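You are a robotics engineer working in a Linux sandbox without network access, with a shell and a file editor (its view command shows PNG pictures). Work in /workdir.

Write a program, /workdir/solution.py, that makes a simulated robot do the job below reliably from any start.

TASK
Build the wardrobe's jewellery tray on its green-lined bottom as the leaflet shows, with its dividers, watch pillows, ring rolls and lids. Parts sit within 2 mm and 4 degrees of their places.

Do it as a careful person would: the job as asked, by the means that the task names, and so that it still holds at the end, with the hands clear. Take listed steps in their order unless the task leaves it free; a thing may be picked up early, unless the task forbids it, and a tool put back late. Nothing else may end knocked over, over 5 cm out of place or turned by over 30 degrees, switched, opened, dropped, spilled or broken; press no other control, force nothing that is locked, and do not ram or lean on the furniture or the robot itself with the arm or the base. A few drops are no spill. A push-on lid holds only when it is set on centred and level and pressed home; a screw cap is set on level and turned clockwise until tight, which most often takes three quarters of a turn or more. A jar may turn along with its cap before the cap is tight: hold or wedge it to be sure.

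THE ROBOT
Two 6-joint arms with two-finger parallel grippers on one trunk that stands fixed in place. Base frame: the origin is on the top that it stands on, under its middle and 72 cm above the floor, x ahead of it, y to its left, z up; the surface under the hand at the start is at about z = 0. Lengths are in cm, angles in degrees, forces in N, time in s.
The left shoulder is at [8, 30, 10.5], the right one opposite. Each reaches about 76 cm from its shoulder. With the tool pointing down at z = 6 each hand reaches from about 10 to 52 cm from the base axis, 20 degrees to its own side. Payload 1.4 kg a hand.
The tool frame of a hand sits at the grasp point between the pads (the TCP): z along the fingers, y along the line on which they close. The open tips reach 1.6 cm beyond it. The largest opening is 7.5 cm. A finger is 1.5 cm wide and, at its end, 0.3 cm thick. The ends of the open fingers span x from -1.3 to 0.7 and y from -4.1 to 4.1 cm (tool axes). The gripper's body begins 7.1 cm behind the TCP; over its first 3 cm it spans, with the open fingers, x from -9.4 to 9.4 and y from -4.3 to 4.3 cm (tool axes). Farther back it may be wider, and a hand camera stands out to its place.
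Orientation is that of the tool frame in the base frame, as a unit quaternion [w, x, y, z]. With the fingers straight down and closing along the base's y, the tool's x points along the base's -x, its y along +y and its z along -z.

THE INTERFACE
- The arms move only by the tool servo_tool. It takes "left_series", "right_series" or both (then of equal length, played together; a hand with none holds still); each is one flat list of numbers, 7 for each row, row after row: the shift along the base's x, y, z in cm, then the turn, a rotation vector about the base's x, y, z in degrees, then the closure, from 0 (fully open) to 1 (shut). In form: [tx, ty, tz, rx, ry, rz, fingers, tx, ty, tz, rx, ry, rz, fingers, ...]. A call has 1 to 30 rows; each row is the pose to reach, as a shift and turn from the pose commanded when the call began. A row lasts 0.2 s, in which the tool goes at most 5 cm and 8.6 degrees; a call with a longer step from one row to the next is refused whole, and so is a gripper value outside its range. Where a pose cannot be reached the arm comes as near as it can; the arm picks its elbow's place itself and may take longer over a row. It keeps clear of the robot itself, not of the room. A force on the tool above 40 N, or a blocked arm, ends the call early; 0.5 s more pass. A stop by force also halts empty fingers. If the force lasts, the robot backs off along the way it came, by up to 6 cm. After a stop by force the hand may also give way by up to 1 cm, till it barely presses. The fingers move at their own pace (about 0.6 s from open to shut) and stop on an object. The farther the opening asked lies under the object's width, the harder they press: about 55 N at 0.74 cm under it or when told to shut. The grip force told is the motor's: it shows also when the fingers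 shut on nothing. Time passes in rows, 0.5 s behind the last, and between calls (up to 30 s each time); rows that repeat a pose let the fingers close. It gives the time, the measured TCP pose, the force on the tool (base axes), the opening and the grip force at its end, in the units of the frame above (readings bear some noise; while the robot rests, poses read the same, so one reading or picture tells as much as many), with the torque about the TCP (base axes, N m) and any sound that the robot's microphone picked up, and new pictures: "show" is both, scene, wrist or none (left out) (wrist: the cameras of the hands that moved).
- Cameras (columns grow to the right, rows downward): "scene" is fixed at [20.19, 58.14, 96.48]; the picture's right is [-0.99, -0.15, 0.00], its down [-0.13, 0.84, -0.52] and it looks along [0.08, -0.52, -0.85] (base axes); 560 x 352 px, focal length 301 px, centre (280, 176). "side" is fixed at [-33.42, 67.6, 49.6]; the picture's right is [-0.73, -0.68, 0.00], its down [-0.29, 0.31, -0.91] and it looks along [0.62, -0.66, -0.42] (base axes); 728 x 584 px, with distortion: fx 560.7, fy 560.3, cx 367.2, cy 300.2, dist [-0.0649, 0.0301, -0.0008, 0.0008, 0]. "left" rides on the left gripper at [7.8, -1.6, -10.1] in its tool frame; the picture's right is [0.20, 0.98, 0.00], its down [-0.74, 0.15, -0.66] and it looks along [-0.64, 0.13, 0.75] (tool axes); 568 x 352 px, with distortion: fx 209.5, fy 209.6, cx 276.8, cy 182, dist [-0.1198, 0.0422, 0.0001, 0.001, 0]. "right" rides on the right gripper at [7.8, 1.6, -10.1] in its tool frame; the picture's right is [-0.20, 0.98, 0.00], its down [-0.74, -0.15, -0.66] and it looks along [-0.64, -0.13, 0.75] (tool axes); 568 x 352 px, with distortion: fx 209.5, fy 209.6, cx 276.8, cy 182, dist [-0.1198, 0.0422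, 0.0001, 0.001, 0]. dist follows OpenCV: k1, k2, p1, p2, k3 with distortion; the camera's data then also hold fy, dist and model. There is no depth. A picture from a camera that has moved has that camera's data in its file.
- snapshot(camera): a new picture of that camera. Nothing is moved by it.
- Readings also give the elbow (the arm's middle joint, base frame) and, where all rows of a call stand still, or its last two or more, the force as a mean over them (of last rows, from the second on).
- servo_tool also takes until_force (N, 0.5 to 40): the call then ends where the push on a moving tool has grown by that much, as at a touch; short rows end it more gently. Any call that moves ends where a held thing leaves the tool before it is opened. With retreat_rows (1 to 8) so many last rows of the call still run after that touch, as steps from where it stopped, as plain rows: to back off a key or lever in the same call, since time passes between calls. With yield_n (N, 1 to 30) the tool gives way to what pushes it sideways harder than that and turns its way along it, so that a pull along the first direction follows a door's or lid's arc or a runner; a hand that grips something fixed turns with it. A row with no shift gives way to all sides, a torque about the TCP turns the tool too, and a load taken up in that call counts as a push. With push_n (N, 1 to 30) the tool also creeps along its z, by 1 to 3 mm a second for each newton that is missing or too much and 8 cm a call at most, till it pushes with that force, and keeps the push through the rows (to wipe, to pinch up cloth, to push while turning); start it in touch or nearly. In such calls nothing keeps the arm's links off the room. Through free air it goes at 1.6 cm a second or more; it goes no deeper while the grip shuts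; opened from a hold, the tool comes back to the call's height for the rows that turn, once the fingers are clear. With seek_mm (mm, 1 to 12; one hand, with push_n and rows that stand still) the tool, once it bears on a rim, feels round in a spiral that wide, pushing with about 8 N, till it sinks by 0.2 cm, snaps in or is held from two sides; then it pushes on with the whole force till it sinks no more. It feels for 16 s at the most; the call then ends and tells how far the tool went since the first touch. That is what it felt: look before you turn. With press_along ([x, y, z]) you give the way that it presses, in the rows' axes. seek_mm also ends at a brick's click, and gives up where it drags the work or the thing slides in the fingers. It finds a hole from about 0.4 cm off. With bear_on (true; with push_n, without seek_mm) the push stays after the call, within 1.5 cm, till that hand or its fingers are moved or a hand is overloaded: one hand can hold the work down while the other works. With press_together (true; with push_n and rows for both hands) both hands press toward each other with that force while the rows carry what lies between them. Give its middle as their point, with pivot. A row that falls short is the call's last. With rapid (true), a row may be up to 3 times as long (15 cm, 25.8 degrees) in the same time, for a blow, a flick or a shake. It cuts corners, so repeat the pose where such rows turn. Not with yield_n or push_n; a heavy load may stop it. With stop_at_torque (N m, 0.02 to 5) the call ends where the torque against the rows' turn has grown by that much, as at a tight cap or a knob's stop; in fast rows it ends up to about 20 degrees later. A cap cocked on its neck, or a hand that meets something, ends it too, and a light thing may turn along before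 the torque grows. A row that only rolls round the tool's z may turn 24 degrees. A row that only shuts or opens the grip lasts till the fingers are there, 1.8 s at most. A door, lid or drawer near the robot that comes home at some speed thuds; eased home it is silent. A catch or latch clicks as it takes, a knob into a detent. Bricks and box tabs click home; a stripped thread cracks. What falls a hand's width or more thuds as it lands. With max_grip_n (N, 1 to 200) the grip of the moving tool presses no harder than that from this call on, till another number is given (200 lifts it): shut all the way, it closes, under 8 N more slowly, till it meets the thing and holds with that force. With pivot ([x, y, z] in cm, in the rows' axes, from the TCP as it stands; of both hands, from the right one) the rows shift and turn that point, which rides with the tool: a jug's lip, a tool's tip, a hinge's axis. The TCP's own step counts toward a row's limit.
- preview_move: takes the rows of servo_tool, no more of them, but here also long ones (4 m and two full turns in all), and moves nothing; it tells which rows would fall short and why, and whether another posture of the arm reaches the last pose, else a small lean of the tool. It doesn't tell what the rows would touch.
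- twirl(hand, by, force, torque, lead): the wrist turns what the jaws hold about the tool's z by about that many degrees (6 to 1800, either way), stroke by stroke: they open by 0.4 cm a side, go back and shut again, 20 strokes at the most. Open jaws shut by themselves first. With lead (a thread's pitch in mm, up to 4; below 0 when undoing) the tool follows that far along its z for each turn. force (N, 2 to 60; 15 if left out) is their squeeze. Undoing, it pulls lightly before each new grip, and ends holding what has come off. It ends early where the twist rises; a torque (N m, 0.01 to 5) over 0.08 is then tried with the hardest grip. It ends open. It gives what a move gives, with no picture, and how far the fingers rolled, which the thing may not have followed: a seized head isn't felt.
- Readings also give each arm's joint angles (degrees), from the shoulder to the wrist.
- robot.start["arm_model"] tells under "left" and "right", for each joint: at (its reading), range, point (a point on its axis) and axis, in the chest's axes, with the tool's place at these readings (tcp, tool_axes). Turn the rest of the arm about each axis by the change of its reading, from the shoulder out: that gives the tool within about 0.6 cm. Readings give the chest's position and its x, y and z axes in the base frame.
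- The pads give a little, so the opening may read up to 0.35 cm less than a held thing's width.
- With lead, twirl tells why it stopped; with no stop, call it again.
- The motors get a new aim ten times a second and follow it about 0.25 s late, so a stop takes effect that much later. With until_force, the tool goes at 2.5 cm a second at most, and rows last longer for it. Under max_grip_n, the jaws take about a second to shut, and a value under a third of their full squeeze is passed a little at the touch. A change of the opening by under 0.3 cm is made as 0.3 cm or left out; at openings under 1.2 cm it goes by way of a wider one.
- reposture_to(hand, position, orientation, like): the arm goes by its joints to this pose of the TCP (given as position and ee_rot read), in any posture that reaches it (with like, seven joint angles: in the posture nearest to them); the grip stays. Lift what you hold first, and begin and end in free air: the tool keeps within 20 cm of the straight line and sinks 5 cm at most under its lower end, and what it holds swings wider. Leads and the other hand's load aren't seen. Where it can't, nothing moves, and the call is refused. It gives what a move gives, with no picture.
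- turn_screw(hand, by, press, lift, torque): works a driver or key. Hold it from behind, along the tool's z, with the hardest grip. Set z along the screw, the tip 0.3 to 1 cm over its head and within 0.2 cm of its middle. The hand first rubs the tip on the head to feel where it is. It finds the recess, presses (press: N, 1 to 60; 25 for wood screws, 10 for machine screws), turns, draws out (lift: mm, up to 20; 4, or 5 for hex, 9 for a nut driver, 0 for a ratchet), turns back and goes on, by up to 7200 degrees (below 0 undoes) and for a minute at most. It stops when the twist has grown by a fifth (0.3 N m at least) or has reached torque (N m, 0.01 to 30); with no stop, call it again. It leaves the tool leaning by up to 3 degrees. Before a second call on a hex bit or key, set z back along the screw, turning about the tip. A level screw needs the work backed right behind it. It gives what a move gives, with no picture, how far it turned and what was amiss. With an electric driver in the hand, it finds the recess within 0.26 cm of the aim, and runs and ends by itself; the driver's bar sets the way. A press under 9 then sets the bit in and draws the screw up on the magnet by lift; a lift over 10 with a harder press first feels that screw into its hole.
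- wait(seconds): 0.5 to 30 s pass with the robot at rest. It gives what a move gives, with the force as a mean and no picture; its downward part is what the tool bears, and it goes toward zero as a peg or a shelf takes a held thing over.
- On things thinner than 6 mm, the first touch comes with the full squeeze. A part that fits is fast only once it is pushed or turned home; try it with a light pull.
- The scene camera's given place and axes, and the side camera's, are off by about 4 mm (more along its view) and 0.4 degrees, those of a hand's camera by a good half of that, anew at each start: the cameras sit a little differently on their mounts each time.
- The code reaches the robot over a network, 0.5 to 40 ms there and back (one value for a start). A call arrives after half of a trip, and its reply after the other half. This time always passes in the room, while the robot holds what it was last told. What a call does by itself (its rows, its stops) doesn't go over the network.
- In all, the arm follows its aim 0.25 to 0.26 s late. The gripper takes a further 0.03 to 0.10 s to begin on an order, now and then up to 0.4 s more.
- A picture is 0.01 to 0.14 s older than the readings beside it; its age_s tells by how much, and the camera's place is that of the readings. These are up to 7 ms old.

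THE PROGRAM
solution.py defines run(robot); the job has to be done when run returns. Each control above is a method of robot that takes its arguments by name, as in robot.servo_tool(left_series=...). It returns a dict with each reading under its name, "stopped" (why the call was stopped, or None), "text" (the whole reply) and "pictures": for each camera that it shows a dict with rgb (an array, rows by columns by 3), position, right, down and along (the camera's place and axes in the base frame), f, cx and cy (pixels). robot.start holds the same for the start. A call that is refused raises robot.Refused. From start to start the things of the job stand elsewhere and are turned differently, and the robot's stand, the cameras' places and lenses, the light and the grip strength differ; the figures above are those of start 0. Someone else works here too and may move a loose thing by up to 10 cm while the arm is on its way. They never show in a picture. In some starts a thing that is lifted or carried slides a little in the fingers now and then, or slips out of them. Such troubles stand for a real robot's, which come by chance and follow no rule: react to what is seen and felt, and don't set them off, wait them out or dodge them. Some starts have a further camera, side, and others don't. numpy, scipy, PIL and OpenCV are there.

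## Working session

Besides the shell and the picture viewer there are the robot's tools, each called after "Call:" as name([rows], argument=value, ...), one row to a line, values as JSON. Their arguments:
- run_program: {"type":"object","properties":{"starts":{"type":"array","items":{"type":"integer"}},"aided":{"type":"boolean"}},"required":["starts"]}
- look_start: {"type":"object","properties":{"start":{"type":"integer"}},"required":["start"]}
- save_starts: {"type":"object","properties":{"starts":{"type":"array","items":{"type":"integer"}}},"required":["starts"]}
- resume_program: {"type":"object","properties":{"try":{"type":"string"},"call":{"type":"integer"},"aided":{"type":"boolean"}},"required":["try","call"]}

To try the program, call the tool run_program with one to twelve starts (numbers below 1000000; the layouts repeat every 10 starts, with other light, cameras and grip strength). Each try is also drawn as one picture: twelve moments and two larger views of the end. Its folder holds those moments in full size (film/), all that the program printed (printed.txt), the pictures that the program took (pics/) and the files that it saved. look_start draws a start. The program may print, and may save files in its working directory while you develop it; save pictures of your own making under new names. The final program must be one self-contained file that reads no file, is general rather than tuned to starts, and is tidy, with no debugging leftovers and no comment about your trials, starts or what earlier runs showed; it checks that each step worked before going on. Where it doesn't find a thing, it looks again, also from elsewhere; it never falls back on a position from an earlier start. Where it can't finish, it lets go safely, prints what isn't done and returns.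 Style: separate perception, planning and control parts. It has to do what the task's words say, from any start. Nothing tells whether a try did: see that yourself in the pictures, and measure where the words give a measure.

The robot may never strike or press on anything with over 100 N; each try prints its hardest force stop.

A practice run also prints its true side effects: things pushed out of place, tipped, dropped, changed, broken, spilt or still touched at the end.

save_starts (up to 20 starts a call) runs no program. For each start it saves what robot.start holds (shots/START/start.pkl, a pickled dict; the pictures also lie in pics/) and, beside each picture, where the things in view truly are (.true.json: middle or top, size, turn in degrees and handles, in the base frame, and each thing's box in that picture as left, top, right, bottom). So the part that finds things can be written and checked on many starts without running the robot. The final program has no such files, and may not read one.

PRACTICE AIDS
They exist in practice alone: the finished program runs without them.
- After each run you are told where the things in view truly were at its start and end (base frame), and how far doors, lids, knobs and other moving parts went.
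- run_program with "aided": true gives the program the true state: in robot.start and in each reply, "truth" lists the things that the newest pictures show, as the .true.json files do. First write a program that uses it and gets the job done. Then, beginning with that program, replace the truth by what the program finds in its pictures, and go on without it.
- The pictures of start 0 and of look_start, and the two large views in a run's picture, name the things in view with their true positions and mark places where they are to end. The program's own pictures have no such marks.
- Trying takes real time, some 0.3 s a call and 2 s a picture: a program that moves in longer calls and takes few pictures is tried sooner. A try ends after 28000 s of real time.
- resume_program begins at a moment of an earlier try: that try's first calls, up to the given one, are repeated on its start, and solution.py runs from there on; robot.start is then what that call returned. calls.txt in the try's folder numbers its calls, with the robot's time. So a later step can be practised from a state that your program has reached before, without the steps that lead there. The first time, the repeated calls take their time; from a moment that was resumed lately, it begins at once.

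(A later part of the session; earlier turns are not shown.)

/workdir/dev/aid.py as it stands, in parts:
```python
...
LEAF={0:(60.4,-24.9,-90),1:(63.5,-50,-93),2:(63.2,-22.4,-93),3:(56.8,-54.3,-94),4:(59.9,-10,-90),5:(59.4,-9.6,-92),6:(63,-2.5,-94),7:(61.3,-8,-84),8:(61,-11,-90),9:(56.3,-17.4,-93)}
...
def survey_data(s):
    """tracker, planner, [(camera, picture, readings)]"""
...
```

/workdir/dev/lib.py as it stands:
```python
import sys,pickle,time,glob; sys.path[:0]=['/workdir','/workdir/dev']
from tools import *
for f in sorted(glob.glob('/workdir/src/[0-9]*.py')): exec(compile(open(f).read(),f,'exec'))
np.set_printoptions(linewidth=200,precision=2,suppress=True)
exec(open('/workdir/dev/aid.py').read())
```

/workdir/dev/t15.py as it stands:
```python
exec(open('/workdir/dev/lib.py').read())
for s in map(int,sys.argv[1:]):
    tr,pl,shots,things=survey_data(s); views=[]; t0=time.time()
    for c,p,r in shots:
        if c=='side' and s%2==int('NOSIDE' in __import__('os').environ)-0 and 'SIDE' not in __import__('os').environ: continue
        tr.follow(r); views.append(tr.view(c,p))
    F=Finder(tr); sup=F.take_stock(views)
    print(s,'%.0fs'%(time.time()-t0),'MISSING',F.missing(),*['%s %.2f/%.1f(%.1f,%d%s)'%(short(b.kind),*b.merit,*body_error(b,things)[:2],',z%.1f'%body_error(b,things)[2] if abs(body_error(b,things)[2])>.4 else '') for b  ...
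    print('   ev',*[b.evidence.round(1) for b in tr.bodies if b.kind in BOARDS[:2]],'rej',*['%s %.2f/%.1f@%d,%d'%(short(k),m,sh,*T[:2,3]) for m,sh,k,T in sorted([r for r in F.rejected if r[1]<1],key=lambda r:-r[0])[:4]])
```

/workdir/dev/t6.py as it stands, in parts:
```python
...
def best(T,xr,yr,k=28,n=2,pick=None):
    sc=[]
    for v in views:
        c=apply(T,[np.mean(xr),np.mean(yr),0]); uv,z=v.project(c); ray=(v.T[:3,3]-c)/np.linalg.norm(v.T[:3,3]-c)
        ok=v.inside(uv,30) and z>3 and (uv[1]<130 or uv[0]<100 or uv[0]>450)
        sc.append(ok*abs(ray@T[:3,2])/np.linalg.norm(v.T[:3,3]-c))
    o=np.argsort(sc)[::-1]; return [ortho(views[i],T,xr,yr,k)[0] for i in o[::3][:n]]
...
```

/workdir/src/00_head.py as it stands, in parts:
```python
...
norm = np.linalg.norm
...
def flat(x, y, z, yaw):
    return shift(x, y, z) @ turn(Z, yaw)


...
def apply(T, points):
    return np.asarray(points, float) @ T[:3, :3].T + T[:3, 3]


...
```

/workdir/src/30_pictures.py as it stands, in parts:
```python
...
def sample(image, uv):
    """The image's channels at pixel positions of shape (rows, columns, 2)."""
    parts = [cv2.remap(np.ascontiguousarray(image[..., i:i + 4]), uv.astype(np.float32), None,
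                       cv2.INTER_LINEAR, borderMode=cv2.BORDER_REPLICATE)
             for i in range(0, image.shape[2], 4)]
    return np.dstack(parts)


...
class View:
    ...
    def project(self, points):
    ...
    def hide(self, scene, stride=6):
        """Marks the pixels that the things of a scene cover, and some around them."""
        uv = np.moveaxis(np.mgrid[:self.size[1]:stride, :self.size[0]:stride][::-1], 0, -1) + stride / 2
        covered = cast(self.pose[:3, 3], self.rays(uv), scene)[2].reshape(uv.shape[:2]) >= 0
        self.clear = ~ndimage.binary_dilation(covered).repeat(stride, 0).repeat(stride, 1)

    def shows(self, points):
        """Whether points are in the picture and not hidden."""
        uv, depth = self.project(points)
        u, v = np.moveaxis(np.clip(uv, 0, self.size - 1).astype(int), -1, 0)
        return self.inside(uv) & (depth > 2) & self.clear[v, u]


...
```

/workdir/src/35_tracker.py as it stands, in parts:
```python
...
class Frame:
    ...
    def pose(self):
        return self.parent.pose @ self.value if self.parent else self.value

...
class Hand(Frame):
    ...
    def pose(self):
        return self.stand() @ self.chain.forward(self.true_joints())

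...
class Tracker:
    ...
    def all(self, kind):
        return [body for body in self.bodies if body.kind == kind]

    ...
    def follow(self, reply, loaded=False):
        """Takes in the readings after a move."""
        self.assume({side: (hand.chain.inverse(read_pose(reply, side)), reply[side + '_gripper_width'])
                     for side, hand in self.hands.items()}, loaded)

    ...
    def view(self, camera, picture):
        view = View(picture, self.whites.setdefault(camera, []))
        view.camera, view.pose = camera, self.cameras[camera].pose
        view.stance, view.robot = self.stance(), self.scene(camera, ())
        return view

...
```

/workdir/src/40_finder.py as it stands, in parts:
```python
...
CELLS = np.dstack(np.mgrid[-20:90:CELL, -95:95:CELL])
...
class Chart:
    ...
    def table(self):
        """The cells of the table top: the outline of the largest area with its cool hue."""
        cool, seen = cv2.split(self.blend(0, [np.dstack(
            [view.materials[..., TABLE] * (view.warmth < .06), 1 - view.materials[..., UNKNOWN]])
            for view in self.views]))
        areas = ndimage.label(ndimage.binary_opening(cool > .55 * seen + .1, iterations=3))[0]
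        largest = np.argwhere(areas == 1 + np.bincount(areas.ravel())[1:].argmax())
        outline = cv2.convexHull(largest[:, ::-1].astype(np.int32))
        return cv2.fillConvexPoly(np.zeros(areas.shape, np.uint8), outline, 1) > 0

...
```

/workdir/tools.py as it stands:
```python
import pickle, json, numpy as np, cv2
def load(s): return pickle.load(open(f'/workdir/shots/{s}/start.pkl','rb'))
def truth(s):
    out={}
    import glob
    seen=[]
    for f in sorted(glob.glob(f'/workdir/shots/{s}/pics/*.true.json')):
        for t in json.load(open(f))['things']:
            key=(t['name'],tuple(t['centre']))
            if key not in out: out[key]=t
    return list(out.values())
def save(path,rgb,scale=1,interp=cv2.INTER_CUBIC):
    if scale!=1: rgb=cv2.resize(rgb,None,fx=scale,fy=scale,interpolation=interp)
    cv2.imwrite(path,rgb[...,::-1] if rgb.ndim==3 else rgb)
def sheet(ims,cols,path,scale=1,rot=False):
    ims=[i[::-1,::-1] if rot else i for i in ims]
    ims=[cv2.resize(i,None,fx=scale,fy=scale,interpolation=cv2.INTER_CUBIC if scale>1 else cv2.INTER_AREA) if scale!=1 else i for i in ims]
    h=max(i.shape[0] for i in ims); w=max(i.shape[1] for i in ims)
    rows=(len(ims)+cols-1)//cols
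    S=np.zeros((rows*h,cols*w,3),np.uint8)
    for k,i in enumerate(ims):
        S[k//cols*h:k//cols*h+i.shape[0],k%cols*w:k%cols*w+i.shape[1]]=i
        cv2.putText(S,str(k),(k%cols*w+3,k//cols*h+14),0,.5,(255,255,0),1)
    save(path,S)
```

View /workdir/tmp/a.png

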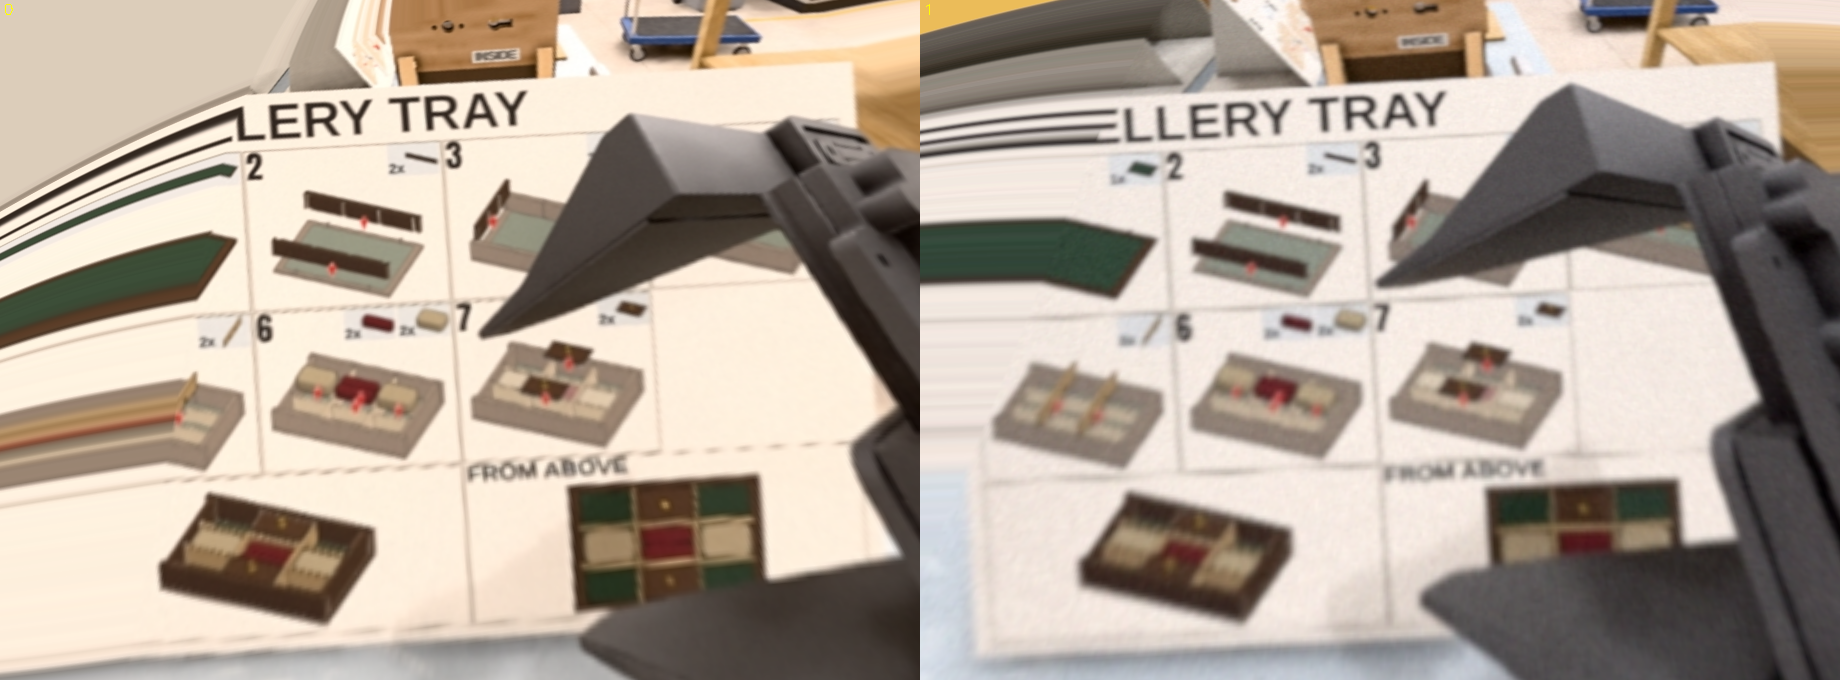

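```bash
cd /workdir && cat > dev/t18.py <<'EOF'
exec(open('/workdir/dev/lib.py').read())
ims=[]
for s in range(40,50):
    tr,pl,shots,things=survey_data(s); best=[]
    x,y,a=LEAF[s%10]; T=flat(x,y,0,a)
    for c,p,r in shots:
        tr.follow(r); v=tr.view(c,p); v.hide(v.robot)
        P=apply(T,[(xx,z*.837-11.75,z) for xx in (5,10,15) for z in (0.5,3,6)]); n=T[:3,:3]@np.array([0,-.766,.643]); ray=v.pose[:3,3]-P[4]
        if v.shows(P).all(): best.append(((n@ray)/norm(ray)**2*v.focal[0],v))
    v=max(best,key=lambda b:b[0])[1]
    u,w=np.meshgrid(np.linspace(1,20,300),np.linspace(9,-2,210))
    P=apply(T,np.dstack([u,w*.837-11.75,w]).reshape(-1,3)).reshape(210,300,3)
    ims.append(sample(v.rgb,v.project(P)[0]).astype(np.uint8))
sheet(ims,5,'/workdir/tmp/a.png')
EOF
python dev/t18.py
```

```text
(no output)
```

View /workdir/tmp/a.png

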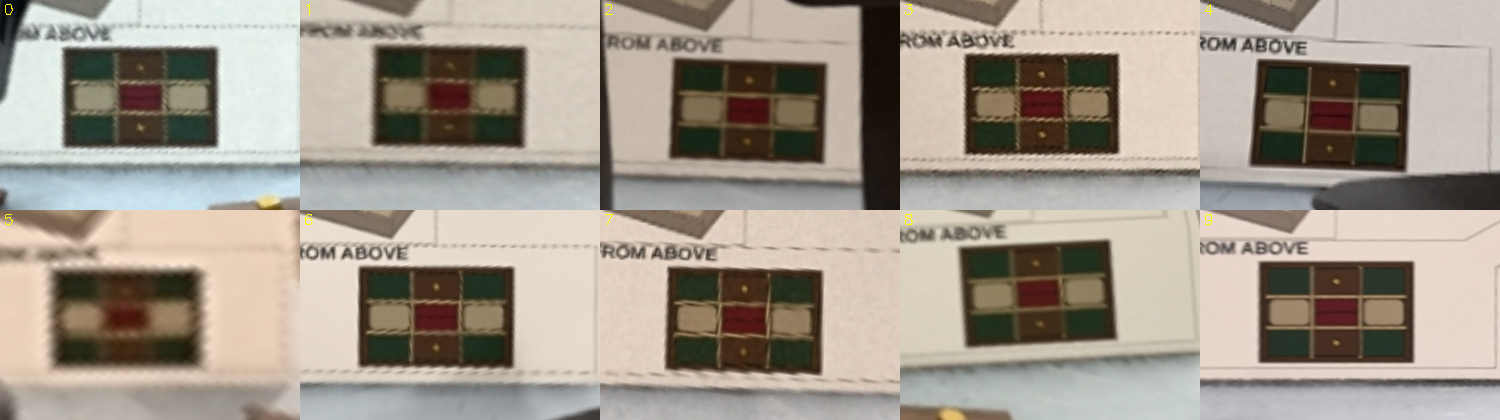

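```bash
cd /workdir && python - <<'EOF'
import re
s=open('src/40_finder.py').read()
old=s[s.index("        areas = ndimage.label("):s.index("        return cv2.fillConvexPoly")]
new='''        bare = ndimage.binary_opening(cool > .6 * seen + .1, iterations=3)
        central = (np.abs(CELLS - (25, 0)) < (30, 45)).all(2)
        outline = cv2.convexHull(np.argwhere(ndimage.binary_propagation(bare & central, mask=bare))[:, ::-1].astype(np.int32))
'''
s=s.replace(old,new).replace("np.zeros(areas.shape","np.zeros(bare.shape")
open('src/40_finder.py','w').write(s)
EOF
(python dev/t15.py 45 48 > tmp/o1 &  python dev/t15.py 49 46 > tmp/o2; wait; cat tmp/o1 tmp/o2)
```

```text
45 41s MISSING [] bbo 0.75/1.0(0.1,0) rro 0.67/1.0(0.2,1) lli 0.67/1.0(0.1,0) lle 0.65/1.0(1.1,7) lli 0.61/1.0(0.1,0) wpi 0.59/1.0(0.1,0) rro 0.58/1.0(0.3,0) wpi 0.58/1.0(0.1,1) lho 0.26/0.6(0.1,0) sho 0.17/0.5(0.1,0) lwa 0.57/0.9(0.1,0) lwa 0.55/0.7(0.1,0) swa 0.37/0.6(0.1,0) swa 0.34/0.6(0.1,0) ldi 0.28/0.7(1.1,0) sdi 0.26/0.8(63.0,61,z-0.9) sdi 0.16/0.6(0.2,0) ldi 0.11/0.5(0.3,1)
   ev [23.  -7.1] [-7.5  4. ] [-1.5 -0.9] [ 3.2 -2.5] rej ldi 0.35/0.8@35,55 lwa 0.24/0.7@8,55 lwa 0.21/0.6@22,53 sdi 0.16/0.6@31,48
48 32s MISSING ['long wall'] bbo 0.85/1.0(0.2,0) lli 0.77/1.0(0.2,0) lli 0.73/1.0(0.2,0) rro 0.73/1.0(0.4,0) wpi 0.72/1.0(0.2,0) rro 0.69/1.0(0.3,0) lle 0.58/1.0(99.0,0) wpi 0.56/1.0(0.6,13) lho 0.40/0.7(0.3,0) sho 0.17/0.5(0.3,0) swa 0.69/0.8(0.2,0) swa 0.64/0.8(0.2,0) ldi 0.56/0.8(0.4,0) lwa 0.56/0.9(0.1,0) sdi 0.52/0.8(0.2,0) ldi 0.51/0.7(0.8,1) sdi 0.36/0.7(0.3,0)
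   ev [-2.2  3.2] [ 2.6 -1.9] [ 8.7 -8.4] rej ldi 0.21/0.7@36,56 ldi 0.14/0.4@25,58 sdi 0.13/0.5@20,58 ldi 0.13/0.5@33,58
49 40s MISSING ['long wall'] bbo 0.76/1.0(0.3,0) rro 0.72/1.0(0.4,0) wpi 0.71/1.0(0.3,0) wpi 0.67/1.0(0.1,0) rro 0.66/1.0(0.3,5) lle 0.57/1.0(0.7,1) lli 0.55/1.0(0.4,21) lli 0.51/1.0(0.3,0) lho 0.33/0.7(0.2,0) sho 0.21/0.5(0.4,0) lwa 0.77/0.9(0.1,0) ldi 0.63/0.9(0.2,0) swa 0.49/0.7(0.3,0) sdi 0.43/0.7(0.4,0) ldi 0.40/0.8(0.2,0) swa 0.37/0.9(58.1,90,z-2.7) sdi 0.33/0.8(0.3,0)
   ev [-3.9  6.7] [ 0.6 -1.8] [-1.2 -0.1] rej swa 0.36/0.6@22,-11 lwa 0.35/0.7@18,54 swa 0.28/0.7@18,59 sdi 0.28/0.8@26,65
46 33s MISSING [] bbo 0.88/1.0(0.2,0) rro 0.83/1.0(0.2,0) lli 0.81/1.0(0.1,0) rro 0.75/1.0(0.2,0) lli 0.73/1.0(0.1,0) wpi 0.73/1.0(0.2,0) wpi 0.66/1.0(0.2,0) lle 0.63/1.0(0.7,2) sho 0.38/0.7(0.1,0) lho 0.32/0.7(0.5,0) swa 0.80/0.9(0.2,0) swa 0.79/0.9(0.2,0) lwa 0.71/0.9(0.4,0) lwa 0.61/0.8(0.4,0) ldi 0.57/0.8(0.3,0) sdi 0.42/0.8(0.1,0) sdi 0.40/0.7(0.2,0) ldi 0.34/0.7(0.3,0)
   ev [ 1.1 -0.8] [-1.5  2. ] [ 5.4 -0.3  1.   6.8] [ 1.4 -2.4] rej lwa 0.42/0.8@12,55 swa 0.39/0.9@2,68 swa 0.34/0.8@0,59 sdi 0.29/0.8@13,-8
```

```bash
cd /workdir && cat > dev/t19.py <<'EOF'
exec(open('/workdir/dev/lib.py').read())
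s=int(sys.argv[1]); tr,pl,shots,things=survey_data(s); ims=[]
PAL=np.array([(180,200,220),(90,45,20),(0,150,60),(240,200,90),(220,0,30),(255,255,255),(255,140,0),(0,0,0)],np.float32)
for c,p,r in shots:
    tr.follow(r); v=tr.view(c,p)
    if c!='side': ims+=[v.rgb.astype(np.uint8),(v.materials@PAL+(1-v.materials.sum(2,keepdims=True))*(255,0,255)).astype(np.uint8)]
sheet([ims[2*k+j] for k in map(int,sys.argv[2:]) for j in (0,1)],4,'/workdir/tmp/a.png',.8)
EOF
python dev/t19.py 49 0 3 4 5 6 7 10 11
```

```text
(no output)
```

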